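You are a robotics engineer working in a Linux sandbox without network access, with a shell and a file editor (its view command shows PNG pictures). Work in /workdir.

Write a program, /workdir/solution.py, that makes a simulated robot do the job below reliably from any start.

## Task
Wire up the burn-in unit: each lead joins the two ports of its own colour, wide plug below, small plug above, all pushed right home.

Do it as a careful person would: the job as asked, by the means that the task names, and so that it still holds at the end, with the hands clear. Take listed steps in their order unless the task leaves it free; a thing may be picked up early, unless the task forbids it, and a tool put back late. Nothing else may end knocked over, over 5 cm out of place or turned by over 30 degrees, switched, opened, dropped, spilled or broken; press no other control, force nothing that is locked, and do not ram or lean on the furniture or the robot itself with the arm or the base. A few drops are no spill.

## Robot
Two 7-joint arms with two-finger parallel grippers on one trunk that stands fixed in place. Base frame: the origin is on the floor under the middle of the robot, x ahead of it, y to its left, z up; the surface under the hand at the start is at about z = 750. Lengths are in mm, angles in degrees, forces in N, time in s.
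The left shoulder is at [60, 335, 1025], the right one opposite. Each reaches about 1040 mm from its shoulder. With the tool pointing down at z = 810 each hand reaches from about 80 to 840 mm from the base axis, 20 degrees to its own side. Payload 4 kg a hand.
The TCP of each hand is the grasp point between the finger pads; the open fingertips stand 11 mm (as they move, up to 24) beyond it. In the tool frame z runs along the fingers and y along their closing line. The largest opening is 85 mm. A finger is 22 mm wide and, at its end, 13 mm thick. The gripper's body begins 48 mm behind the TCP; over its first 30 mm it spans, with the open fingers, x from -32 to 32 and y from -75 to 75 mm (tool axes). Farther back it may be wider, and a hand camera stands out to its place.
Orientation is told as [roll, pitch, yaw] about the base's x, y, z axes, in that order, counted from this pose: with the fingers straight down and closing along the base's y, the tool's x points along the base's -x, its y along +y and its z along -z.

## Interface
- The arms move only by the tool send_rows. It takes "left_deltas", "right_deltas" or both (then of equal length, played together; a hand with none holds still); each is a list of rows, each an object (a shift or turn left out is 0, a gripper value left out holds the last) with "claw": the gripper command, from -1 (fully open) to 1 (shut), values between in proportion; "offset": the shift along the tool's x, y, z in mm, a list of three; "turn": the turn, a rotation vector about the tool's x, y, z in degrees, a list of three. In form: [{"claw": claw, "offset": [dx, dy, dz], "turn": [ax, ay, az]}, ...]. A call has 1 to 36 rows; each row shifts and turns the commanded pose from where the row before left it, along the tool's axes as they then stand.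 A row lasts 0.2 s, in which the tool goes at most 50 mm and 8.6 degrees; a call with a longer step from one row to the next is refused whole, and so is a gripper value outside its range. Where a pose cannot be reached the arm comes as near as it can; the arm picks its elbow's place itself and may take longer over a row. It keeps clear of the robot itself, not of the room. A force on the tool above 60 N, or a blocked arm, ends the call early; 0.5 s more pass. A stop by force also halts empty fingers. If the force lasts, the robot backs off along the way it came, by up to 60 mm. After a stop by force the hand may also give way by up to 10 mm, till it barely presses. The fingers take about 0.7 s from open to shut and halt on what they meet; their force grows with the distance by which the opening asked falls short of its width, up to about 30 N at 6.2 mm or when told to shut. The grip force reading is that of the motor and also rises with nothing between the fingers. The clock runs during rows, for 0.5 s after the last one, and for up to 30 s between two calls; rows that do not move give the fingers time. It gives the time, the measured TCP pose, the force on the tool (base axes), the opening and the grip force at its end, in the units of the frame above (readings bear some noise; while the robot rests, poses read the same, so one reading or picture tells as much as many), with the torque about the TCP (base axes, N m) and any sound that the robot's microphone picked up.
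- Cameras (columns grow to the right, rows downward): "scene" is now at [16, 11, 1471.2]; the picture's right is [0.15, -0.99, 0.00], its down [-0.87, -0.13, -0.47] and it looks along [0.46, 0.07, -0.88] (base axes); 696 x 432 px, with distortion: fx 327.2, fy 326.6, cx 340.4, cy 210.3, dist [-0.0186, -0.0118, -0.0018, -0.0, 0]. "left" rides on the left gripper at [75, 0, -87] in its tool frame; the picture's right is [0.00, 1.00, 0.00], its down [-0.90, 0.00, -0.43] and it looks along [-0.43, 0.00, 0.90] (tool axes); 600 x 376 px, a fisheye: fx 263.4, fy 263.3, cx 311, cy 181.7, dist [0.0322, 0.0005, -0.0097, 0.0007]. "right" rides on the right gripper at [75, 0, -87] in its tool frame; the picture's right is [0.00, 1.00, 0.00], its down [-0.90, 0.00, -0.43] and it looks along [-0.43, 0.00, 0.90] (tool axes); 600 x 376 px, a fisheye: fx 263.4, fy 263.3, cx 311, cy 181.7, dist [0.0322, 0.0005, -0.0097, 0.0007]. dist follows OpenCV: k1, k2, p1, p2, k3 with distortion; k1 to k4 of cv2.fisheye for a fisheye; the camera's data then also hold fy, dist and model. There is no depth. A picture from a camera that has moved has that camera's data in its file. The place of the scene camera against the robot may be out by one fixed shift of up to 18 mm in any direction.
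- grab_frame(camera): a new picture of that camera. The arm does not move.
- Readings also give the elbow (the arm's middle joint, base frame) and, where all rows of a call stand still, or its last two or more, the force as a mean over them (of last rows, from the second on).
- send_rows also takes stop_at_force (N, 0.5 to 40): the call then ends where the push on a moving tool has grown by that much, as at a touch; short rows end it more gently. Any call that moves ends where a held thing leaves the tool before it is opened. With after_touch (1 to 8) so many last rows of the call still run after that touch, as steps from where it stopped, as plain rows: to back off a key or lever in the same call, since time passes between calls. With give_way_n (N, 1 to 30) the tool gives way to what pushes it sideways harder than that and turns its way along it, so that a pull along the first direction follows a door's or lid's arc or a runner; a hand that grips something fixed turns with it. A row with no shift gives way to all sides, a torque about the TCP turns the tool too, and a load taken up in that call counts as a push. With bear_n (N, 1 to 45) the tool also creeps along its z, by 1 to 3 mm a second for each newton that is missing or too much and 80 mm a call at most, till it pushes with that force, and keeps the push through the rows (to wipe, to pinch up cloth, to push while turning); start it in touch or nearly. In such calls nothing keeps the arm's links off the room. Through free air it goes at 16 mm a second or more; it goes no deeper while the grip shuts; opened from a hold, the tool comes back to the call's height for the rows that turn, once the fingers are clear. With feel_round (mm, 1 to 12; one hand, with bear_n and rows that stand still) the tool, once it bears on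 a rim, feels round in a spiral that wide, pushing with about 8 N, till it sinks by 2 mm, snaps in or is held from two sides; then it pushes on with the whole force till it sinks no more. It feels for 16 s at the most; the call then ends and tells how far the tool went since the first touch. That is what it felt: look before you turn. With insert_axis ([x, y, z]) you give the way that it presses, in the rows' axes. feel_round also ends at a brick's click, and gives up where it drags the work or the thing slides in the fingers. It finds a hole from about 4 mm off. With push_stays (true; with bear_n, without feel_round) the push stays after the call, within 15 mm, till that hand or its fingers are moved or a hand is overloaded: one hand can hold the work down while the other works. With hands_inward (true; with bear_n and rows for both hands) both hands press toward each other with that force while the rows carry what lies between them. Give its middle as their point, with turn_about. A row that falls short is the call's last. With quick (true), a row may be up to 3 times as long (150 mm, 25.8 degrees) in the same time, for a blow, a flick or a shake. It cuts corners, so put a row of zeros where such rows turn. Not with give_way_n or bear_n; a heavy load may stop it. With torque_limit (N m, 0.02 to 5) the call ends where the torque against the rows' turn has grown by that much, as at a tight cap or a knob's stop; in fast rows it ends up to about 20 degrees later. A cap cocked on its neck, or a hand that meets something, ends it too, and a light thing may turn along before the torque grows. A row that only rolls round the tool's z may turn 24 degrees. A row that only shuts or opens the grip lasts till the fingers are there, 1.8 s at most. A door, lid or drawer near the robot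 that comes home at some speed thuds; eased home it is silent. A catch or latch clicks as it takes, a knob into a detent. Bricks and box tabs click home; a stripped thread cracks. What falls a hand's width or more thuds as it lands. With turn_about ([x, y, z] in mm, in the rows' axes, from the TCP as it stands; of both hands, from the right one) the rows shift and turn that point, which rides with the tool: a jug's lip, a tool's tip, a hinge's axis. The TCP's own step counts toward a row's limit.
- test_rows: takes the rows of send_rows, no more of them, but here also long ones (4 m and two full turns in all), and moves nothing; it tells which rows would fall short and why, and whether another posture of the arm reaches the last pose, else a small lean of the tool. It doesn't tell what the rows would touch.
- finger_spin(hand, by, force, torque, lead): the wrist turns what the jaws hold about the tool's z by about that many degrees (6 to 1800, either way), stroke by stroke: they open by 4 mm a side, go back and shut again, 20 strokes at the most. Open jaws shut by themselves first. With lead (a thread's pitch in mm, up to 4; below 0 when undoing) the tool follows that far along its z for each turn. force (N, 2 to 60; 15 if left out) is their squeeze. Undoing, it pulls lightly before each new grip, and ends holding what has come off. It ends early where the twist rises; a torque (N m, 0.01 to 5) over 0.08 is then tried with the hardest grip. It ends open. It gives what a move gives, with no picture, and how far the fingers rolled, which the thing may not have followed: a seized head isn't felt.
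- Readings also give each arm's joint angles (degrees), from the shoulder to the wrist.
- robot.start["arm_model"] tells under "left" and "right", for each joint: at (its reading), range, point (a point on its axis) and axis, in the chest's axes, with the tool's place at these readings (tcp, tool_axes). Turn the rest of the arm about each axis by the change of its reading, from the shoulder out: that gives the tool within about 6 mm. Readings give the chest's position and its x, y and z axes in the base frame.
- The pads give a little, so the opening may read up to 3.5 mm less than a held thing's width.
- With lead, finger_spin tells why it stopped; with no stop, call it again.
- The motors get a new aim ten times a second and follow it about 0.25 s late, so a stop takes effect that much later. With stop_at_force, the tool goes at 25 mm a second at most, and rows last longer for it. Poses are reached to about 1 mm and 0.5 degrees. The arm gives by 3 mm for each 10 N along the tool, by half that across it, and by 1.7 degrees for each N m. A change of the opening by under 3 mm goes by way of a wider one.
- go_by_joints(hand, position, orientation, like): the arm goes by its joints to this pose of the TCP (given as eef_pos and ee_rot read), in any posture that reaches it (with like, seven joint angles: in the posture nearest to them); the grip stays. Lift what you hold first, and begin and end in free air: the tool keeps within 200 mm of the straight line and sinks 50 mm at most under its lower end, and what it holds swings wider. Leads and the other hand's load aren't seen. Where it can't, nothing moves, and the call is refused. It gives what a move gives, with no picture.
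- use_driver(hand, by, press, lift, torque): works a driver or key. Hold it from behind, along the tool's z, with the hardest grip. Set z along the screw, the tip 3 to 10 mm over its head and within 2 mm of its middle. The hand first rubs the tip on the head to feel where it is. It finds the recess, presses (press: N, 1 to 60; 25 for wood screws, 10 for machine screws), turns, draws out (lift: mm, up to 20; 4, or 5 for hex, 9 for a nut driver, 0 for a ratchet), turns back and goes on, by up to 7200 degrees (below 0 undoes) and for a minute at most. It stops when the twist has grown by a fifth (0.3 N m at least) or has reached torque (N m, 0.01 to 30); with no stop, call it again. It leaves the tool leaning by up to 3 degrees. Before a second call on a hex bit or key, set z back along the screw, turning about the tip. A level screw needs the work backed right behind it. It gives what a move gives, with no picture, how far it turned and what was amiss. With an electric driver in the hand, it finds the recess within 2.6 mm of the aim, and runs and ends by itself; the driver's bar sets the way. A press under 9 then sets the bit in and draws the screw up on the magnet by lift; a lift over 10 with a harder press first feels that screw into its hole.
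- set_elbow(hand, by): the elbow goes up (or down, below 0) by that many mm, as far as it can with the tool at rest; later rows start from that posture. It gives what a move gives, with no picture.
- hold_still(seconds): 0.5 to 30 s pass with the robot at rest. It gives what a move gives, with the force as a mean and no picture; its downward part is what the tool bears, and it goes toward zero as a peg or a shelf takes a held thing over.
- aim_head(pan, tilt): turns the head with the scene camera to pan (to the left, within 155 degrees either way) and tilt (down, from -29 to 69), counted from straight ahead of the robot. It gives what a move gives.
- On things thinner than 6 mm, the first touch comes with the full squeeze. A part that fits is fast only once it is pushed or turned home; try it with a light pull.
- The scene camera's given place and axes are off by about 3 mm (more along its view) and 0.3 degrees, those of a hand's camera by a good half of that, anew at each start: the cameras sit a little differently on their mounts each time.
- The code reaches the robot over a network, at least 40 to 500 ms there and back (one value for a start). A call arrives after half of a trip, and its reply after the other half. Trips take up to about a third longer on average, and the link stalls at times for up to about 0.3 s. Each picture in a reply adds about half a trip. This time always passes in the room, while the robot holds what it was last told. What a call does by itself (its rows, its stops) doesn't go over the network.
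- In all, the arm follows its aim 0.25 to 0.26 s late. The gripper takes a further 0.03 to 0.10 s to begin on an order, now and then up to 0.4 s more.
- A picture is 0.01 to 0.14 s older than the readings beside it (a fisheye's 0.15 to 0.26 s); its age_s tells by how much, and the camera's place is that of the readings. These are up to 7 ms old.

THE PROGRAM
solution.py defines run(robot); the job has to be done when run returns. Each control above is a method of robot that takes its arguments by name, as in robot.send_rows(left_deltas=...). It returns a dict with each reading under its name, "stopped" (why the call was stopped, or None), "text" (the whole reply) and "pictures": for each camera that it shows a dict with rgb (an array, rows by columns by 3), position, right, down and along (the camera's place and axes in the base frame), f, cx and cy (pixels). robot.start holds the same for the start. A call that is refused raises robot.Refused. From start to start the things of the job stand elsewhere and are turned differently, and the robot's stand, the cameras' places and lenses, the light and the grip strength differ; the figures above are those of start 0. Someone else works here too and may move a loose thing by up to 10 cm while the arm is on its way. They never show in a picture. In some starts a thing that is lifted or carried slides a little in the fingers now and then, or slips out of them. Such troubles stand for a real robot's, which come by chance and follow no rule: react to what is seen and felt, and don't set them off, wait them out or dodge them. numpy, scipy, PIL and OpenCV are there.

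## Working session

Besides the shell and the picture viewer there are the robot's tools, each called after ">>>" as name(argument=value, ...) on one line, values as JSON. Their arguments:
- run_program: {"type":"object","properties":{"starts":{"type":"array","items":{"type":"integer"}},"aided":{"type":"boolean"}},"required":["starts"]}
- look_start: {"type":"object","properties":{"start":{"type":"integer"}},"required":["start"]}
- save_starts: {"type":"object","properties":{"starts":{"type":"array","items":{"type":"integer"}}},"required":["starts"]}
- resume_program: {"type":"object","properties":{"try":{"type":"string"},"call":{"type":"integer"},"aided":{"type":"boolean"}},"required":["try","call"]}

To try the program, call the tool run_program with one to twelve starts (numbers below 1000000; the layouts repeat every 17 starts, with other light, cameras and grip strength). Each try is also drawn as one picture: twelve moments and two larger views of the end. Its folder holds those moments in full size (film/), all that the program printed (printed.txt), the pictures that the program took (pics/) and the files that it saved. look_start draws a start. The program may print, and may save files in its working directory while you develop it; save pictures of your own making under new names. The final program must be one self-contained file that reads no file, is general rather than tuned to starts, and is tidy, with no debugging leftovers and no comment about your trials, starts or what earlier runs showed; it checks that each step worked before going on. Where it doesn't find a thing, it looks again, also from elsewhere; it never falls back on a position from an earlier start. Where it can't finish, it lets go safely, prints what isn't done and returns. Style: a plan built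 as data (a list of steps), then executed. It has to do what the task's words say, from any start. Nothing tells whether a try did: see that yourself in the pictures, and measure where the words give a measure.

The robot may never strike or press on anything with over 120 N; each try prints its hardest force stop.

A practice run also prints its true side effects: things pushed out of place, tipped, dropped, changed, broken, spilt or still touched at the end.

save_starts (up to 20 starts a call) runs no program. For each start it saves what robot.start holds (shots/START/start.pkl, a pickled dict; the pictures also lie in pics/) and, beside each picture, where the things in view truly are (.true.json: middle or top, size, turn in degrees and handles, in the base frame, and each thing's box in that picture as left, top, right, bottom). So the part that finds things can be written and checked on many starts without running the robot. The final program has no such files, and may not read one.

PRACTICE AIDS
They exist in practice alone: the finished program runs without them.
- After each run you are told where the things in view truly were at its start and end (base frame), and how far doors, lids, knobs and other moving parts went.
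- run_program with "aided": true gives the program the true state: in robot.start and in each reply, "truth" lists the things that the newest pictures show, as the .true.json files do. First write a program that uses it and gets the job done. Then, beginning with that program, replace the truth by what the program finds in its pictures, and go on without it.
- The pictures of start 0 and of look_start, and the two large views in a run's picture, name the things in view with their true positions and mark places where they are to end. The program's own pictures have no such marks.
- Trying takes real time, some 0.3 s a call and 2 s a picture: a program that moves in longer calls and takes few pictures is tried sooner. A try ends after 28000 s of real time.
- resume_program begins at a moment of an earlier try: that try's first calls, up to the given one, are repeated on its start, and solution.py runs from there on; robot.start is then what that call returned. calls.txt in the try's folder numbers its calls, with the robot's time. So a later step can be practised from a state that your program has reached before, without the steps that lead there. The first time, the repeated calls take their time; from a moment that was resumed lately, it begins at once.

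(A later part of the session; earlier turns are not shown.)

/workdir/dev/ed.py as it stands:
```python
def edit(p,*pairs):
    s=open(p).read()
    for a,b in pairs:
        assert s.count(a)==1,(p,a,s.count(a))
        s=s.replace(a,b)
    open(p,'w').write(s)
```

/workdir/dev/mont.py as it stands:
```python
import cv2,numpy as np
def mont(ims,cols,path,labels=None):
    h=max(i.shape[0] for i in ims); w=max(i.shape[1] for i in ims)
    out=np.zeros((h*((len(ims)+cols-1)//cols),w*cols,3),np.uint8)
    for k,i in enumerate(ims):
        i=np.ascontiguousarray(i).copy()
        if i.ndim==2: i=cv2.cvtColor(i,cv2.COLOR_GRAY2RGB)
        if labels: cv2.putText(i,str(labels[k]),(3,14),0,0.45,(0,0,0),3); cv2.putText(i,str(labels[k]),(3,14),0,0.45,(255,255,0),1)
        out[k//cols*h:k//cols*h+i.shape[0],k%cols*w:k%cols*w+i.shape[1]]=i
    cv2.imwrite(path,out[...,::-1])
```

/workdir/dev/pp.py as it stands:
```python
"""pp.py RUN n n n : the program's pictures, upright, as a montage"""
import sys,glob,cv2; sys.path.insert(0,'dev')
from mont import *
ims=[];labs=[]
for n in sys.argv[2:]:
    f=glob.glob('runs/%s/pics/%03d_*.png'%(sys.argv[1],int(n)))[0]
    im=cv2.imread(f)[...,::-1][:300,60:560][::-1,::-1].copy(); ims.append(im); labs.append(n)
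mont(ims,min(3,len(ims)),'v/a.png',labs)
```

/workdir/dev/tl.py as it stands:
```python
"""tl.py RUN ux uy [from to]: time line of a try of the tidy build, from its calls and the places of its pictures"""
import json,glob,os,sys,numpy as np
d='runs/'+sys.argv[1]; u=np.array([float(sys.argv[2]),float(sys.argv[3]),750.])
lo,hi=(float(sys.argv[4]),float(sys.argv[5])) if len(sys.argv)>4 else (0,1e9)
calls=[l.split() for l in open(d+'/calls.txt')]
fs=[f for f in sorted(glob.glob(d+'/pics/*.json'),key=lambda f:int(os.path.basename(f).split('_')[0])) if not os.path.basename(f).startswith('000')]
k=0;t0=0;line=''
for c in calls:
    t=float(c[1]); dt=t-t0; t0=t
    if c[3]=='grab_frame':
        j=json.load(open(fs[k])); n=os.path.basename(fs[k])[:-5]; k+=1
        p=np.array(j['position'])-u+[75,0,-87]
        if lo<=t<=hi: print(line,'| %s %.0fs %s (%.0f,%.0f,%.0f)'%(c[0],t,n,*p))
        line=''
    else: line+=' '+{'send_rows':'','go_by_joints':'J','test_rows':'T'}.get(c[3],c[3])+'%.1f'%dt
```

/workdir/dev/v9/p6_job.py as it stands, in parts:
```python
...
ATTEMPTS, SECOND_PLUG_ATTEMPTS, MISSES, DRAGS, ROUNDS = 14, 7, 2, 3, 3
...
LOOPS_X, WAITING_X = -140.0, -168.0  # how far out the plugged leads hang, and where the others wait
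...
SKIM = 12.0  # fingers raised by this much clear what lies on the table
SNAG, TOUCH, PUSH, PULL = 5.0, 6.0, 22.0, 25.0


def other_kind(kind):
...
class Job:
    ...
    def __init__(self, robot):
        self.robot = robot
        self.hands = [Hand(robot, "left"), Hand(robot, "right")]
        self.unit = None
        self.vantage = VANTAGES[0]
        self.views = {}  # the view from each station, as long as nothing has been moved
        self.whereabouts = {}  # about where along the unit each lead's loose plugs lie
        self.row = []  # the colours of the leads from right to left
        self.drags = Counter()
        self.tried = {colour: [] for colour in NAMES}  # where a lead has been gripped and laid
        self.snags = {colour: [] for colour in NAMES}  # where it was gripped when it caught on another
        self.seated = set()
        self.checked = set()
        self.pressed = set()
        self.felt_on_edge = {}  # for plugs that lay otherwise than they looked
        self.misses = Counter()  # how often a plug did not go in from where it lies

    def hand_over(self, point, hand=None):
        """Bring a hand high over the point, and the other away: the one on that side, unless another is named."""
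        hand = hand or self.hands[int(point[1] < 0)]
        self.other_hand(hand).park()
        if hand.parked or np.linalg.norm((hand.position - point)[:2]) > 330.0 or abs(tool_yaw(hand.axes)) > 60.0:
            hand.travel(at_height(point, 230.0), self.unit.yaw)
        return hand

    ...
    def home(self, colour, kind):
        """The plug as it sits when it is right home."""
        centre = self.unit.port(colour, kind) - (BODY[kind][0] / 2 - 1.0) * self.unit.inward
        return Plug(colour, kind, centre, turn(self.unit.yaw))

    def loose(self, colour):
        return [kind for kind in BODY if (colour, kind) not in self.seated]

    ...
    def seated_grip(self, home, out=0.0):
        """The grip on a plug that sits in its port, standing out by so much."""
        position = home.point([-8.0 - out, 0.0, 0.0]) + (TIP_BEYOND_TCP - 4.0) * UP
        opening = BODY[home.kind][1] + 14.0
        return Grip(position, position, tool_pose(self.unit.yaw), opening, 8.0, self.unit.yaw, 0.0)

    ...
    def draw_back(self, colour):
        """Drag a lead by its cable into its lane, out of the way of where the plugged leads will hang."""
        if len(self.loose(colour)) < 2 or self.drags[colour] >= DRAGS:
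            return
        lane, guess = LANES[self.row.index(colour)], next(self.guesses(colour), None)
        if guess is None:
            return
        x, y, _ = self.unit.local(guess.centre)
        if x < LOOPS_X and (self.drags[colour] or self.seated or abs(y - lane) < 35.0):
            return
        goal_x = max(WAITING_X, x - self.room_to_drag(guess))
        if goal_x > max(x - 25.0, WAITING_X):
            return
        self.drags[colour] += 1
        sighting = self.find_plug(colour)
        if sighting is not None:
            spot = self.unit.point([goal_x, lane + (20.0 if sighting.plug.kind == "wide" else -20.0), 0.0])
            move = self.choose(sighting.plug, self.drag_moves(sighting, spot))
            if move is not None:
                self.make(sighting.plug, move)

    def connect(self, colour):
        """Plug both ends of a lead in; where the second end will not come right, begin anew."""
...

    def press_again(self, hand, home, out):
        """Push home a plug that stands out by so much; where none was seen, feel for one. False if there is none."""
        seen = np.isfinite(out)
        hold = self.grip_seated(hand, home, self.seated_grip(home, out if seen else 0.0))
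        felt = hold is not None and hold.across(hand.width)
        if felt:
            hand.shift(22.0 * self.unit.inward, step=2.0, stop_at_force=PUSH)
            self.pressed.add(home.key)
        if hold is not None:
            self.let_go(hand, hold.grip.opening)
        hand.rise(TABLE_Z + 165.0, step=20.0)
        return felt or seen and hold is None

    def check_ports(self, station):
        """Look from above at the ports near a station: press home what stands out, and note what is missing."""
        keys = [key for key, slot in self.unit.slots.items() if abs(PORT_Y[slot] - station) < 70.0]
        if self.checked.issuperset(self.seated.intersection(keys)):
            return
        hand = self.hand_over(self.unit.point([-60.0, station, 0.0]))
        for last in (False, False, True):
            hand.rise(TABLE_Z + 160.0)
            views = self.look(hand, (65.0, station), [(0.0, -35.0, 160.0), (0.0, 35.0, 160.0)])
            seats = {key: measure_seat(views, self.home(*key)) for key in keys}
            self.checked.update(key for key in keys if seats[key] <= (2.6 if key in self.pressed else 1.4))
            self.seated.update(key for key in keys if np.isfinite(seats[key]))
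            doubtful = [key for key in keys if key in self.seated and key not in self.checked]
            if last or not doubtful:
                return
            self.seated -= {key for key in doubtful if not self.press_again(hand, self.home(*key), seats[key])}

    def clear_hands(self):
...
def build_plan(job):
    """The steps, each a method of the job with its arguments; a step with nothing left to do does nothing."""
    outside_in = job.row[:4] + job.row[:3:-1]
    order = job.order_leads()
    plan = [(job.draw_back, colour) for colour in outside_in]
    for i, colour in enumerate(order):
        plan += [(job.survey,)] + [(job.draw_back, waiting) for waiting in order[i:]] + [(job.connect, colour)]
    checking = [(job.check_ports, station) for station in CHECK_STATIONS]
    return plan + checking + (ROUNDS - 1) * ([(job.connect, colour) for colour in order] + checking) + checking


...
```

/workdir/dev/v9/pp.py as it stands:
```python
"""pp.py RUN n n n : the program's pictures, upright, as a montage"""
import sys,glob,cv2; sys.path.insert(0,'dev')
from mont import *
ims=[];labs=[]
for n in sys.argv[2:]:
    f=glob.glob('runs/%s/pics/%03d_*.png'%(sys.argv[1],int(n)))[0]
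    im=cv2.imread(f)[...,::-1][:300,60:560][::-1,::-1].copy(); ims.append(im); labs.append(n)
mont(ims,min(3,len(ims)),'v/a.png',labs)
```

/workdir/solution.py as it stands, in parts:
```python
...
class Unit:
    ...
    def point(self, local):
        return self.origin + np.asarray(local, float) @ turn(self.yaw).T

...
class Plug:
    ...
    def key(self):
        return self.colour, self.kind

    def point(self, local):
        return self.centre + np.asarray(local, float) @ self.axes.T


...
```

View /workdir/v/a.png

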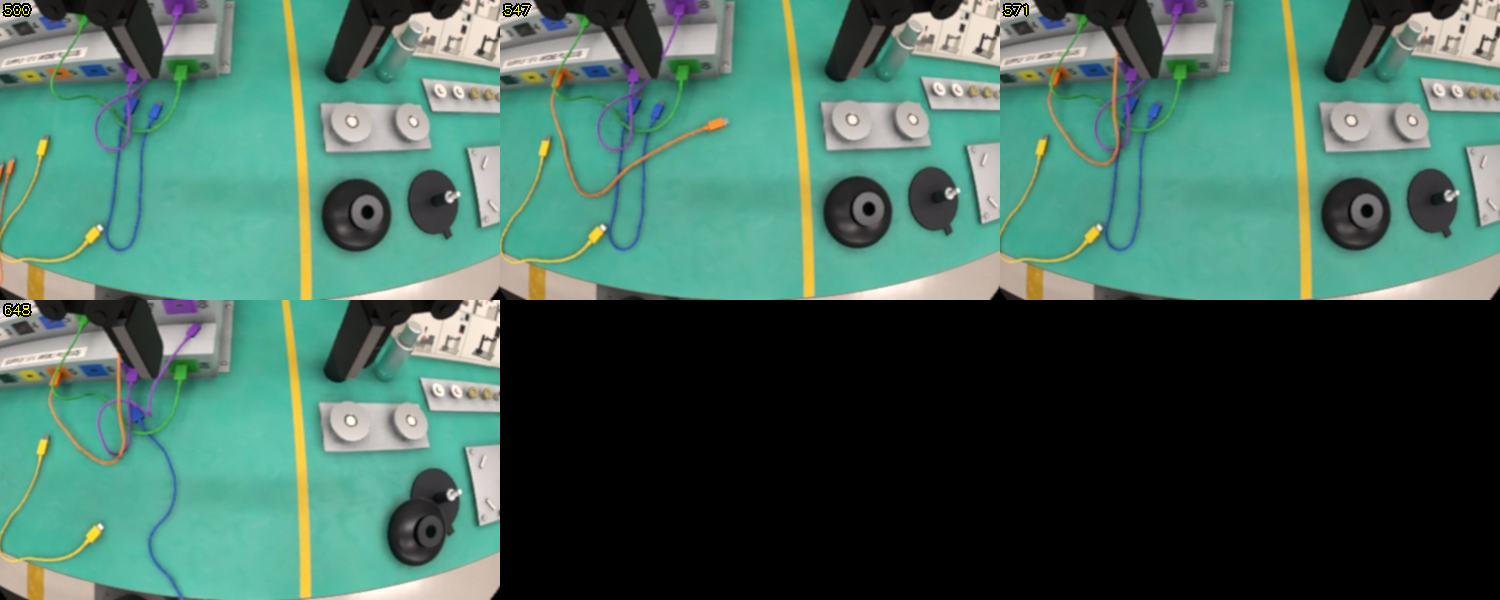

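```bash
cd /workdir; awk '$1+0>=570 && $1+0<=594' runs/039_start2090/calls.txt | cut -c1-260; ls runs/039_start2090/pics | awk -F_ '$1>=625 && $1<=650' | grep png | tr '\n' ' '; python3 dev/pp.py 039_start2090 610 612 614 627 631 648
```

```text
570 1196.1 s send_rows
571 1196.6 s grab_frame
572 1198.5 s send_rows
573 1198.8 s grab_frame
574 1200.8 s send_rows
575 1201.1 s grab_frame
576 1204.0 s test_rows
577 1204.4 s test_rows
578 1206.1 s send_rows
579 1211.0 s send_rows
580 1212.2 s send_rows
581 1213.3 s send_rows
582 1215.0 s send_rows
583 1216.1 s send_rows
584 1217.8 s send_rows
585 1218.8 s send_rows
586 1220.7 s send_rows
587 1222.2 s send_rows
588 1223.5 s send_rows
589 1225.0 s send_rows
590 1226.9 s send_rows
591 1229.1 s send_rows
592 1229.5 s grab_frame
593 1231.7 s send_rows
594 1232.1 s grab_frame
627_right.png 629_right.png 631_right.png 648_right.png 650_right.png Traceback (most recent call last):
  File "/workdir/dev/pp.py", line 6, in <module>
    f=glob.glob('runs/%s/pics/%03d_*.png'%(sys.argv[1],int(n)))[0]
      ~~~~~~~~~~~~~~~~~~~~~~~~~~~~~~~~~~~~~~~~~~~~~~~~~~~~~~~~~^^^
IndexError: list index out of range
```

View /workdir/v/a.png

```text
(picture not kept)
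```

```bash
cd /workdir; cat dev/p5_hand.py
```

```text
# ---------------------------------------------------------------- the hands

POSTURE = [-35.0, 42.0, -70.0, 105.0, -135.0, -65.0, -60.0]  # elbow out, the wrist free to turn either way
SHOULDER = np.array([60.0, 335.0, 1025.0])
WRIST_BEHIND_TCP = 310.0
SPAN = (242.0, 722.0)  # how near to its shoulder a wrist gets, and how far from it
TRAVEL_Z = TABLE_Z + 230.0
WIDE_OPEN = 85.0


class Hand:
    """One arm with its gripper and camera."""

    def __init__(self, robot, name):
        self.robot, self.name = robot, name
        self.side = 1.0 if name == "left" else -1.0
        self.shoulder = SHOULDER * [1.0, self.side, 1.0]
        self.berth = np.array([340.0, 490.0 * self.side, TRAVEL_Z + 60.0])
        self.fix = np.zeros(6)
        self.sounds = ""
        self.shut = False
        self.note(robot.start)

    def note(self, reply, target=None):
        """Take in a reply, and keep track of the pose that the arm is being told to hold."""
        self.stopped = reply["stopped"]
        self.position = np.array(reply[self.name + "_eef_pos"], float)
        self.axes = tool_pose(*reply[self.name + "_ee_rot"][::-1])
        self.width = reply[self.name + "_width"]
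        self.force = np.array(reply.get(self.name + "_mean force", reply[self.name + "_force"]), float)
        self.sounds += " ".join(line for line in reply["text"].splitlines() if line.startswith("heard"))
        self.aim = self.position, self.axes
        if target is not None and not self.stopped:
            miss = self.position - target[0]
            twist = Rotation.from_matrix(self.axes @ target[1].T).as_rotvec()
            if np.linalg.norm(self.force) > 3.5:
                self.aim = target
            elif np.linalg.norm(miss) < 8.0 and np.linalg.norm(twist) < 0.05:
                self.aim = target[0] + 0.5 * miss, Rotation.from_rotvec(0.5 * twist).as_matrix() @ target[1]

    def yaw_of(self, axes):
        """The tool's yaw, counted within the range that this wrist turns through."""
        return wrap(tool_yaw(axes) + 30.0 * self.side) - 30.0 * self.side

    def spans(self, position, axes=TOOL_DOWN, margin=0.0):
        """Whether the pose, or each of many positions, is at a distance that the arm can take up."""
        distance = np.linalg.norm(position - WRIST_BEHIND_TCP * axes[:, 2] - self.shoulder, axis=-1)
        return (distance > SPAN[0] + margin) & (distance < SPAN[1] - margin)

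    def leaning(self, position, axes, lean):
        """The pose with the fingers pointing towards the shoulder by so much."""
        hinge = turn(heading(position - self.shoulder))[:, 1]
        return position, Rotation.from_rotvec(lean * hinge, degrees=True).as_matrix() @ axes

    def eased(self, position, axes):
        """The pose, leaning just enough for the arm to span it."""
        poses = (self.leaning(position, axes, lean) for lean in (0.0, 8.0, -8.0, 16.0, -16.0, 24.0, -24.0, 32.0, -32.0))
        return next((pose for pose in poses if self.spans(*pose)), (position, axes))

    def rows(self, poses, step, swing=8.0):
        """The rows that lead through the poses; the wrist never turns past pointing backward."""
        rows, (position, axes) = [], self.aim
        for to_position, to_axes in poses:
            shift = to_position - position
            twist = Rotation.from_matrix(axes.T @ to_axes).as_rotvec(degrees=True)
            if abs(self.yaw_of(to_axes) - self.yaw_of(axes)) > 180.0:
                twist *= 1.0 - 360.0 / np.linalg.norm(twist)
            count = int(np.ceil(max(1, np.linalg.norm(shift) / step, np.linalg.norm(twist) / swing)))
            for i in range(count):
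                now = axes @ Rotation.from_rotvec(twist * i / count, degrees=True).as_matrix()
                rows.append({"offset": (shift @ now / count).tolist(), "turn": (twist / count).tolist()})
            position, axes = to_position, to_axes
        return rows

    def send(self, rows, target=None, **options):
        for first in range(0, len(rows), 36):
            reply = self.robot.send_rows(**{self.name + "_deltas": rows[first:first + 36]}, **options)
            self.note(reply, target if first + 36 >= len(rows) else None)
            if self.stopped:
                return False
        return True

    def move(self, *poses, step=40.0, opening=None, rest=0, **options):
        """Go through the poses, each (position, axes); False if the move was stopped."""
        rows = self.rows(poses, step) + [{} for _ in range(rest)]
        if opening is not None:
            rows[0]["claw"] = 1.0 - opening / 42.5
        return self.send(rows, poses[-1], **options)

    def settle(self, position, axes):
        """Come to rest closely on a pose that the hand has about reached."""
        for _ in range(3):
            if np.linalg.norm(self.position - position) < 0.9:
                break
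            self.move((position, axes))

    def shift(self, offset, **options):
        return self.move((self.aim[0] + offset, self.aim[1]), **options)

    def rise(self, z, **options):
        return self.aim[0][2] >= z or self.shift((z - self.aim[0][2]) * UP, **options)

    def can_reach(self, *poses):
        rows = self.rows(poses, 1000.0, 90.0)
        return "every row is in reach" in self.robot.test_rows(**{self.name + "_deltas": rows})["text"]

    def travel(self, position, yaw=0.0):
        """Go high over the table to the position, in a posture with the elbow out."""
        self.rise(TRAVEL_Z - 20.0)
        try:
            self.note(self.robot.go_by_joints(hand=self.name, position=[float(v) for v in position],
                                              orientation=[0.0, 0.0, float(yaw)], like=POSTURE))
        except self.robot.Refused:
            self.move((position, tool_pose(yaw)))

    @property
    def parked(self):
        return np.linalg.norm(self.position - self.berth) < 20.0

    def park(self):
        if not self.parked:
            self.travel(self.berth)

    def set_opening(self, opening):
        self.shut = opening == 0.0
        self.send([{"claw": 1.0 - opening / 42.5}], self.aim)

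    def look(self):
        return View(self.robot.grab_frame(camera=self.name)["pictures"][self.name], self.fix)

    def look_from(self, position, axes):
        self.move((position, axes), opening=WIDE_OPEN, rest=2)
        return self.look()
```

```bash
cd /workdir; ls runs/039_start2090/pics | grep png | awk -F_ '$1>=585 && $1<=680' | tr '\n' ' '; python3 dev/pp.py 039_start2090 588 590 610 627 629 631 648 650 665; grep -rn "CABLE_LENGTH\b" dev/p1_head.py | head; grep -n "AREA_X\|AREA_Y" dev/p1_head.py
```

```text
588_right.png 590_right.png 592_right.png 594_right.png 596_right.png 598_right.png 600_right.png 602_right.png 604_right.png 606_right.png 608_right.png 610_right.png 614_right.png 620_left.png 622_left.png 627_right.png 629_right.png 631_right.png 648_right.png 650_right.png 652_right.png 654_right.png 659_left.png 661_left.png 665_right.png 667_right.png 669_right.png 671_right.png 673_right.png 675_right.png 677_right.png 50:CABLE, CABLE_LENGTH = 3.2, 355.0  # its thickness, and its length from body to body
43:AREA_X, AREA_Y = (-282.0, 100.0), (-418.0, 400.0)  # the part of the bench that the leads lie on
```

```bash
cd /workdir; cat dev/p3_floor.py; grep -n "def measure_seat" -A45 dev/p3_plug.py
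```

```text
# ---------------------------------------------------------------- free room

@dataclass
class Lay:
    """Where the far plug of a lead is to rest, and the heading along which the lead runs from there."""
    spot: np.ndarray
    heading: float
    cost: float

    def point(self, along, height, left=0.0):
        return at_height(self.spot + turn(self.heading) @ [along, left, 0.0], height)


def whole_mat(bare):
    """The cells of 2 mm that belong to the mat, with what lies on it."""
    return cv2.morphologyEx(bare.astype(np.uint8), cv2.MORPH_CLOSE, np.ones((23, 23))) > 0


class Floor:
    """What covers the bench, cell by cell in the unit's frame."""
    STEP = 2.0
    CORNER = np.array([-330.0, AREA_Y[0]])

    def __init__(self, views, unit):
        self.unit = unit
        self.cells = grid(np.arange(self.CORNER[0], 120.0, self.STEP), np.arange(*AREA_Y, self.STEP), [2.0])[:, :, 0]
        points = unit.point(self.cells)
        self.bare = np.zeros(points.shape[:2], bool)
        self.leads = np.zeros((len(NAMES), *points.shape[:2]), bool)
        nearest = np.full(points.shape[:2], np.inf)
        for view in views:
            distance = np.linalg.norm(points - view.centre, axis=2)
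            better = (distance < nearest) & (view.sample(view.open_sight, points) > 0.9)
            nearest[better] = distance[better]
            self.bare[better] = view.sample(view.classes == BARE, points[better]) > 0.5
            for index, name in enumerate(NAMES):
                shown = (view.classes == index) | (view.strands[index] > (0.5 if name == "black" else 0.3))
                self.leads[index, better] = view.sample(shown, points[better]) > 0.5
        self.mat = whole_mat(self.bare)
        self.mat &= (self.cells[..., 0] < -5.0) | (np.abs(self.cells[..., 1]) > UNIT_HALF_WIDTH + 15.0)
        self.leads &= self.mat

    def room(self, colour, points):
        """How far each point of the unit's frame is from the mat's edge and from all but the lead of this colour."""
        own = cv2.dilate(self.leads[NAMES.index(colour)].astype(np.uint8), np.ones((9, 9))) > 0
        taken = (~self.bare | self.leads.any(0)) & ~own
        _, labels, stats, _ = cv2.connectedComponentsWithStats(taken.astype(np.uint8))
        free = self.mat & ~(taken & (stats[labels, cv2.CC_STAT_AREA] > 8))
        distances = self.STEP * cv2.distanceTransform(np.pad(free, 1).astype(np.uint8), cv2.DIST_L2, 3)
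        return map_coordinates(distances, np.moveaxis((points - self.CORNER) / self.STEP + 1.0, -1, 0), order=1)

    def heaps(self, colour):
        """The places where most of a lead lies close together, as at its plugs, the fullest first."""
        x, y, _ = np.moveaxis(self.cells, -1, 0)
        own = self.leads[NAMES.index(colour)] & (x > AREA_X[0]) & (y > AREA_Y[0] + 30.0)
        amount = cv2.GaussianBlur(own.astype(np.float32), (0, 0), 4.0)
        peaks = (amount == maximum_filter(amount, 31)) & (amount > 0.08)
        return self.unit.point(self.cells[peaks][np.argsort(-amount[peaks])])

    def lays(self, colour, anchor=None, taut=False):
        """All ways to lay a lead out, as spots, headings and costs: all flat, or up to its plug in a port."""
        spots = grid(np.arange(-240.0, -70.0, 15.0), np.arange(-375.0, 360.0, 15.0), np.arange(-110.0, 111.0, 10.0))
        spots, headings = spots.reshape(-1, 3)[:, :2], spots.reshape(-1, 3)[:, 2]
        ways = np.stack([np.cos(np.radians(headings)), np.sin(np.radians(headings))], 1)
        along = np.array([-70.0, -40.0, -10.0, 20.0, 55.0, 100.0, 150.0, 200.0, 260.0, 320.0, 370.0])
        wanted = np.array([30.0, 35.0, 50.0, 45.0, 30.0, 20.0, 15.0, 15.0, 15.0, 25.0, 35.0])
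        prices = np.array([0.4, 0.7, 1.5, 1.0, 0.4, 0.2, 0.1, 0.1, 0.1, 0.3, 0.8])
        points = spots[:, None] + along[:, None] * ways[:, None]
        lacking = (1.0 - self.room(colour, points) / wanted).clip(0) * prices
        x, y = points[:, -1 if anchor is None else -2].T
        fits = (x < (-65.0 if anchor is None else -30.0)) & (y > AREA_Y[0] + 40.0) & (y < AREA_Y[1] - 30.0)
        fits &= (points[:, 0, 0] > -268.0) | taut
        if anchor is None:
            costs = lacking.sum(1)
        else:
            onward = self.unit.local(anchor)[:2] - spots
            distances = np.linalg.norm(onward, axis=1)
            bends = np.degrees(np.arccos(((onward * ways).sum(1) / distances).clip(-1, 1)))
            costs = lacking[:, :-3].sum(1) + ((distances - 290.0) / 130.0) ** 2 + (bends / 110.0) ** 2
            fits = (np.abs(distances - 315.0) < 10.0) & (bends < 6.0) if taut else fits & (distances < 310.0)
        return (self.unit.point(np.pad(spots, ((0, 0), (0, 1))))[fits], headings[fits] + self.unit.yaw, costs[fits])
194:def measure_seat(views, home):
195-    """How far a plug's rear stands out from its place when right home; infinite if none is seen there."""
196-    step = 0.25
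197-    length, width, height = BODY[home.kind]
198-    outs, sides = np.arange(-3.0, 11.1, step), np.arange(-6.0, 6.1, step)
199-    shifts = grid(-outs, sides, [0.0])
200-    corner = np.array([[-length / 2, y, 0.0] for y in np.linspace(3.5, width / 2 - 1.0, 3)])
201-    flank = np.array([[x - length / 2, width / 2, 0.0] for x in (1.5, 3.0, 4.5, 6.0)])
202-    strengths = []
203-    for view in views:
204-        eye = (view.centre - home.centre) @ home.axes
205-        edges = []
206-        for points, outward in ((corner, [-1, 0, 0]), (flank, [0, 1, 0])):
207-            for mirror in ([1, 1, 1], [1, -1, 1]):
208-                edge, normal = points * mirror, np.multiply(outward, mirror)
209-                edge = shifts + edge + height / 2 * UP * np.sign((edge[0] - eye) @ normal)
210-                inside, outside = (view.sample(view.balanced, home.point(edge + gap * normal)) for gap in (-0.9, 0.9))
211-                own = nearest_colour(inside) == NAMES.index(home.colour)
212-                edges.append((np.linalg.norm(inside - outside, axis=-1).clip(0, 120) * own).mean(-1))
213-        strengths.append(edges)
214-    edges = np.max(strengths, 0)
215-    score = np.sqrt(edges).sum(0)
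216-    i, j = np.unravel_index(score.argmax(), score.shape)
217-    return outs[i] if np.sort(edges[:, i, j])[1] > 15.0 else np.inf
```

View /workdir/v/a.png

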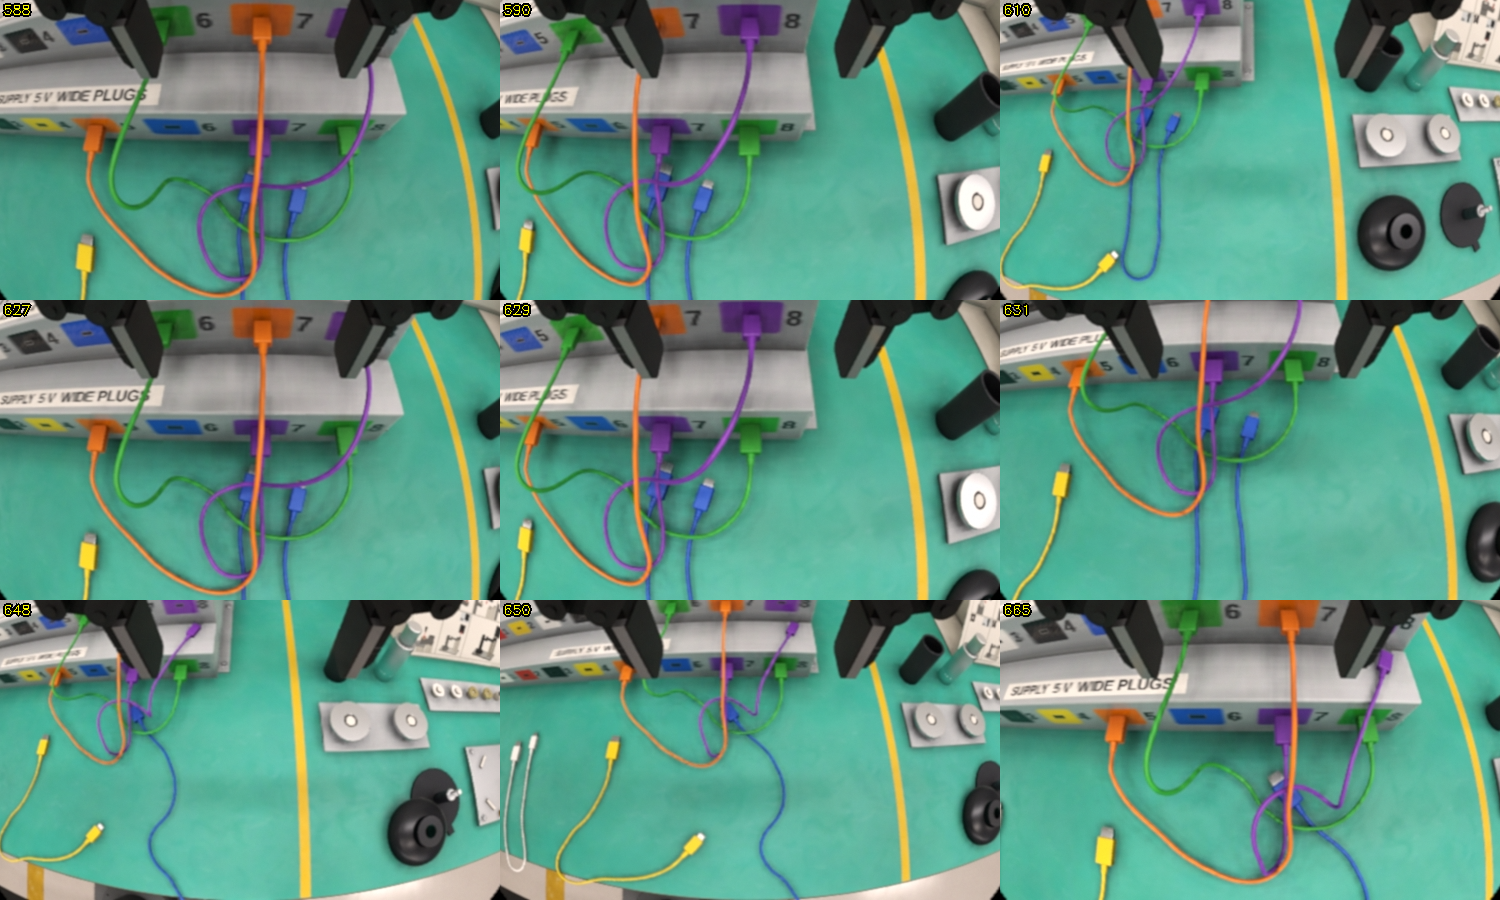

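```bash
cd /workdir; python3 dev/tl.py 039_start2090 540 -60 60 560 | awk '{ if (length($0)>48) print }' | cut -c1-200; python3 dev/pp.py 039_start2090 1150 1152 1324 1326 $(ls runs/039_start2090/pics | grep 'right.png' | awk -F_ '$1>=40 && $1<=300 {print $1+0}' | awk 'NR%9==1' | head -8 | tr '\n' ' '); ls dev/*.py | tr '\n' ' '
```

```text
 1.7 J5.2 J3.6 2.2 | 23 66s 031_right (-57,-157,147)
 J7.6 J3.1 1.8 | 51 123s 066_right (-49,-288,186)
 T2.1 1.8 1.9 1.2 1.0 2.1 1.1 1.3 3.6 1.5 1.3 1.4 1.9 2.5 | 70 153s 089_right (-130,-205,226)
 T1.8 1.8 2.0 1.2 1.2 1.3 1.7 1.1 1.2 1.3 1.4 1.9 2.1 | 90 182s 112_right (-137,-80,225)
 T2.8 1.7 2.0 1.1 1.1 1.1 1.9 1.0 1.6 3.8 1.5 1.3 1.5 1.8 2.2 | 112 216s 137_right (-133,-75,224)
 T1.9 1.8 1.9 1.1 1.0 1.9 1.1 1.5 3.1 1.8 1.3 1.5 1.9 1.3 J4.7 J3.3 1.4 | 136 257s 164_left (-136,317,224)
 T1.7 1.9 1.9 1.2 1.8 1.1 1.3 4.1 1.5 1.2 1.5 1.8 2.5 | 156 288s 186_left (-132,186,224)
 T1.9 1.9 2.0 1.1 1.1 1.1 1.9 1.1 1.5 3.2 1.4 1.5 1.5 1.9 2.3 | 180 325s 212_left (-137,187,223)
 T1.9 2.0 1.8 1.2 1.1 1.1 1.9 1.1 1.5 1.7 1.3 J4.2 J5.2 1.5 | 201 361s 235_right (-134,55,226)
 T2.2 1.9 1.8 1.1 1.2 2.1 1.1 1.4 3.9 1.5 1.3 1.5 1.9 1.2 J4.8 1.5 | 224 400s 260_right (-133,-335,226)
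 J5.8 J4.4 1.5 | 234 420s 271_left (-137,187,224)
 T2.4 1.8 2.2 1.2 1.2 1.1 2.1 1.1 1.5 2.4 1.6 1.3 1.6 1.9 2.2 | 258 459s 296_left (-138,181,225)
 T2.2 1.9 1.9 1.2 1.0 1.2 2.1 1.6 1.5 1.2 1.5 1.9 2.2 | 278 489s 317_left (-136,316,224)
 J4.7 J5.3 1.5 | 284 504s 324_right (-135,53,226)
dev/base.py dev/collect.py dev/ed.py dev/fake.py dev/full.py dev/mk11.py dev/mk9.py dev/mont.py dev/p1_head.py dev/p2_cal.py dev/p3_cable.py dev/p3_floor.py dev/p3_plug.py dev/p4_grip.py dev/p5_hand.py dev/p6_job.py dev/p9_debug.py dev/pp.py dev/rect.py dev/seat_new.py dev/show.py dev/t_anom.py dev/t_cal.py dev/t_cal2.py dev/t_cal3.py dev/t_ch.py dev/t_ck.py dev/t_col.py dev/t_col2.py dev/t_dim.py dev/t_fl.py dev/t_gr.py dev/t_h.py dev/t_hang.py dev/t_hg.py dev/t_ho.py dev/t_in.py dev/t_in2.py dev/t_lay.py dev/t_lay2.py dev/t_lay3.py dev/t_mix.py dev/t_mo.py dev/t_ov.py dev/t_ov2.py dev/t_plug.py dev/t_seat.py dev/t_smoke.py dev/t_sp.py dev/t_stuck.py dev/t_sv.py dev/t_tw.py dev/t_unit.py dev/t_z.py dev/tl.py dev/tri.py dev/x1.py dev/x10.py dev/x11.py dev/x11c.py dev/x12.py dev/x2.py dev/x20.py dev/x3.py dev/x4.py dev/x5.py dev/x6.py dev/x7.py dev/x8.py dev/x9.py dev/x9c.py 
```

View /workdir/v/a.png

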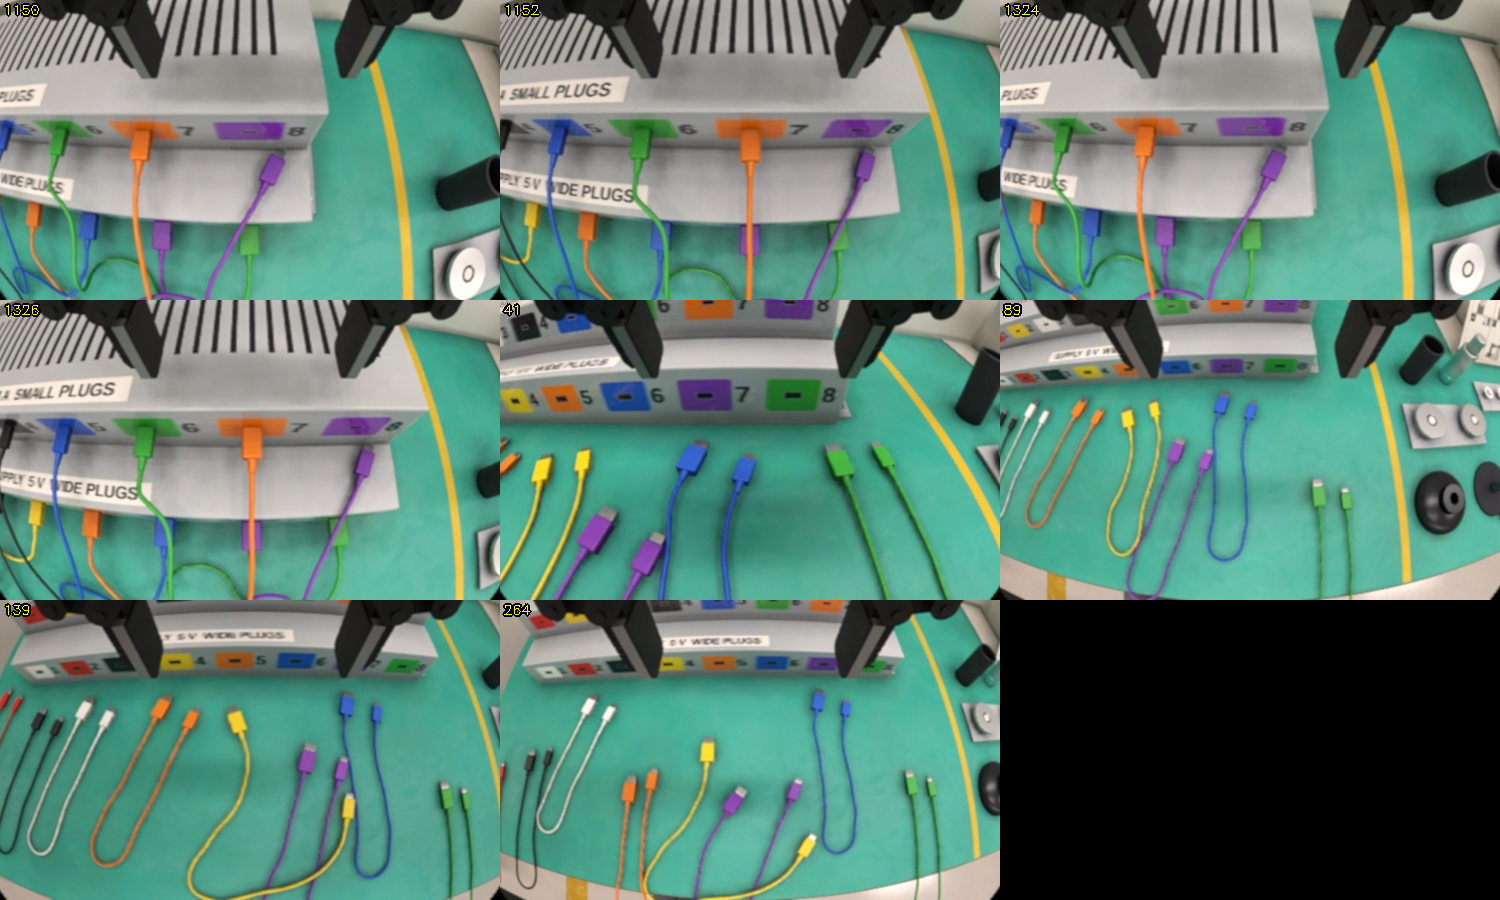

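```bash
cd /workdir; cat > /tmp/e10.py <<'EOF'
import sys; sys.path.insert(0,'dev')
from ed import edit
edit('dev/p6_job.py',
("""SNAG, TOUCH, PUSH, PULL = 5.0, 6.0, 22.0, 25.0
""",
"""SNAG, TOUCH, PUSH, PULL = 5.0, 6.0, 22.0, 25.0
UNPRESSED = {"wide": 0.9, "small": -np.inf}  # how far out a plug may look and yet get no last press
"""),
("""        self.drags = Counter()
""",
"""        self.drags = Counter()
        self.stranded = set()  # the leads that lie right before the unit, with no room to be drawn back
"""),
("""        if len(self.loose(colour)) < 2 or self.drags[colour] >= DRAGS:
""",
"""        self.stranded.discard(colour)
        if len(self.loose(colour)) < 2 or self.drags[colour] >= DRAGS:
"""),
("""        if goal_x > max(x - 25.0, WAITING_X):
            return
""",
"""        if goal_x > max(x - 25.0, WAITING_X):
            if x > LOOPS_X + 50.0:
                self.stranded.add(colour)
            return
"""),
("""    def press_again(self, hand, home, out):
""",
"""    def connect_early(self, colour):
        \"\"\"Plug a stranded lead in out of its turn, before other leads come to hang over it.\"\"\"
        if colour in self.stranded:
            self.connect(colour)

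    def press_again(self, hand, home, out):
"""),
("""self.seated_grip(home, out if seen else 0.0))""", """self.seated_grip(home, max(out, 0.0) if seen else 0.0))"""),
("""        hand = self.hand_over(self.unit.point([-60.0, station, 0.0]))
        for last in (False, False, True):
""",
"""        hand, empty = self.hand_over(self.unit.point([-60.0, station, 0.0])), set()
        for last in (False, False, True):
"""),
("""            self.checked.update(key for key in keys if seats[key] <= (2.6 if key in self.pressed else 1.4))
            self.seated.update(key for key in keys if np.isfinite(seats[key]))
            doubtful = [key for key in keys if key in self.seated and key not in self.checked]
            if last or not doubtful:
                return
            self.seated -= {key for key in doubtful if not self.press_again(hand, self.home(*key), seats[key])}
""",
"""            limits = {key: 2.6 if key in self.pressed else 1.4 if last else UNPRESSED[key[1]] for key in keys}
            self.checked.update(key for key in keys if seats[key] <= limits[key])
            self.seated.update(key for key in keys if np.isfinite(seats[key]))
            doubtful = [key for key in keys if key in self.seated and key not in self.checked]
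            if last or not doubtful:
                self.seated -= empty.intersection(doubtful)
                return
            empty = {key for key in doubtful if not self.press_again(hand, self.home(*key), seats[key])}
            self.seated -= empty
"""),
("""        plan += [(job.survey,)] + [(job.draw_back, waiting) for waiting in order[i:]] + [(job.connect, colour)]
""",
"""        plan += [(job.survey,)] + [(job.draw_back, waiting) for waiting in order[i:]]
        plan += [(job.connect_early, waiting) for waiting in order[i + 1:]] + [(job.connect, colour)]
"""))
EOF
python3 /tmp/e10.py; dev/build.sh p9_debug.py; timeout 60 python3 dev/t_smoke.py 2>&1 | tail -5; dev/build.sh; python3 -m pyflakes solution.py 2>/dev/null | head; python3 -c "import ast;ast.parse(open('solution.py').read())"; diff dev/v9/solution.py solution.py; grep -n "def across" -A6 dev/p4_grip.py
```

```text
[0 0s]     UNPLUG green wide True back in w16.0
[0 0s] ex3 gre s (-115,57,3) y98 p-0 r0 | l drag b138 c0.0 ok w16.0
[0 0s] ex5 gre s (-115,57,3) y98 p-0 r0 | r plug b4 sl-6 c0.3 ok w12.3
[0 0s] order ['green', 'purple', 'orange', 'blue', 'yellow', 'black', 'white', 'red'] row ['green', 'blue', 'purple', 'yellow', 'orange', 'white', 'black', 'red']

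1020a1021
> UNPRESSED = {"wide": 0.9, "small": -np.inf}  # how far out a plug may look and yet get no last press
1065a1067
>         self.stranded = set()  # the leads that lie right before the unit, with no room to be drawn back
1629a1632
>         self.stranded.discard(colour)
1639a1643,1644
>             if x > LOOPS_X + 50.0:
>                 self.stranded.add(colour)
1664a1670,1674
>     def connect_early(self, colour):
>         """Plug a stranded lead in out of its turn, before other leads come to hang over it."""
>         if colour in self.stranded:
>             self.connect(colour)
> 
1668c1678
<         hold = self.grip_seated(hand, home, self.seated_grip(home, out if seen else 0.0))
---
>         hold = self.grip_seated(hand, home, self.seated_grip(home, max(out, 0.0) if seen else 0.0))
1683c1693
<         hand = self.hand_over(self.unit.point([-60.0, station, 0.0]))
---
>         hand, empty = self.hand_over(self.unit.point([-60.0, station, 0.0])), set()
1688c1698,1699
<             self.checked.update(key for key in keys if seats[key] <= (2.6 if key in self.pressed else 1.4))
---
>             limits = {key: 2.6 if key in self.pressed else 1.4 if last else UNPRESSED[key[1]] for key in keys}
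>             self.checked.update(key for key in keys if seats[key] <= limits[key])
1691a1703
>                 self.seated -= empty.intersection(doubtful)
1693c1705,1706
<             self.seated -= {key for key in doubtful if not self.press_again(hand, self.home(*key), seats[key])}
---
>             empty = {key for key in doubtful if not self.press_again(hand, self.home(*key), seats[key])}
>             self.seated -= empty
1709c1722,1723
<         plan += [(job.survey,)] + [(job.draw_back, waiting) for waiting in order[i:]] + [(job.connect, colour)]
---
>         plan += [(job.survey,)] + [(job.draw_back, waiting) for waiting in order[i:]]
>         plan += [(job.connect_early, waiting) for waiting in order[i + 1:]] + [(job.connect, colour)]
65:    def across(self, opening):
66-        """Whether fingers at this opening hold the plug across its width, straight or aslant."""
67-        _, width, height = BODY[self.plug.kind]
68-        return width - 1.2 < opening < np.hypot(width, height) + 0.8
69-
70-    def rolls(self, hand):
71-        """The rolls of the hand to try, the likeliest first: aslant the plug is wider, and it may right itself."""
```

```bash
cd /workdir; python3 dev/tl.py 039_start2090 540 -60 2480 2680 | cut -c1-160 | head -30; grep -n "^BODY\|^PORT_\|SHELF\|^STEP\|UNIT_" dev/p1_head.py | head
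```

```text
 T1.5 3.9 4.9 1.1 1.1 1.2 1.9 1.0 1.3 6.0 8.2 7.7 2.5 1.3 3.5 1.3 1.4 1.4 J4.7 J3.6 2.1 | 1080 2519s 1150_right (68,-245,159)
 1.8 | 1082 2521s 1152_right (67,-174,157)
 2.2 2.7 1.1 1.9 1.3 1.5 1.4 1.3 1.5 | 1092 2536s 1162_right (65,-244,162)
 1.8 | 1094 2538s 1164_right (67,-176,162)
 2.2 2.8 1.2 1.0 1.1 1.9 1.5 1.3 1.6 1.3 1.5 | 1106 2556s 1176_right (71,-244,158)
 1.9 | 1108 2558s 1178_right (68,-171,159)
 1.4 1.8 | 1111 2562s 1181_right (66,-106,160)
 1.8 | 1113 2564s 1183_right (65,-36,164)
 1.7 J5.3 J5.5 2.2 | 1118 2579s 1188_left (63,37,159)
 1.8 | 1120 2581s 1190_left (63,105,158)
 1.4 1.7 | 1123 2585s 1193_left (62,177,162)
 1.9 | 1125 2587s 1195_left (66,247,162)
 1.7 J4.7 J3.6 2.1 | 1130 2600s 1200_right (64,-243,163)
 1.9 | 1132 2602s 1202_right (66,-174,164)
 2.0 2.5 1.1 1.1 1.1 1.9 1.3 1.5 1.5 1.3 1.5 | 1144 2619s 1215_right (67,-246,161)
 2.0 | 1146 2621s 1217_right (65,-175,162)
 2.0 2.7 1.2 1.6 1.3 1.5 1.5 1.2 1.6 | 1156 2636s 1227_right (68,-243,163)
 1.9 | 1158 2639s 1229_right (67,-174,163)
 2.0 | 1160 2641s 1231_right (65,-103,160)
 1.8 | 1162 2643s 1233_right (68,-34,161)
 1.8 J5.2 J5.5 2.1 | 1167 2658s 1238_left (63,38,161)
 1.9 | 1169 2660s 1240_left (64,109,158)
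 1.5 1.6 | 1172 2664s 1243_left (65,176,160)
 1.9 | 1174 2666s 1245_left (65,245,158)
 1.7 J4.8 J3.7 2.0 | 1179 2679s 1250_right (67,-247,161)
38:PORT_Y = 245.0 - 70.0 * np.arange(8)
39:PORT_XZ = {"wide": (0.0, 32.0), "small": (55.0, 92.0)}
41:UNIT_HALF_WIDTH = 292.0
42:UNIT_TIERS = ((0.0, 58.0), (55.0, 118.0))
47:BODY = {"wide": np.array([24.0, 16.0, 8.0]), "small": np.array([21.0, 12.3, 6.5])}
```

```bash
cd /workdir; mkdir -p dev/v10; cp solution.py dev/p[1-6]*.py dev/v10/; md5sum solution.py; grep -c "DEBUG\|truth\|open(" solution.py
```

```text
cd407faa639710390025e82d0be53e83  solution.py
0
```

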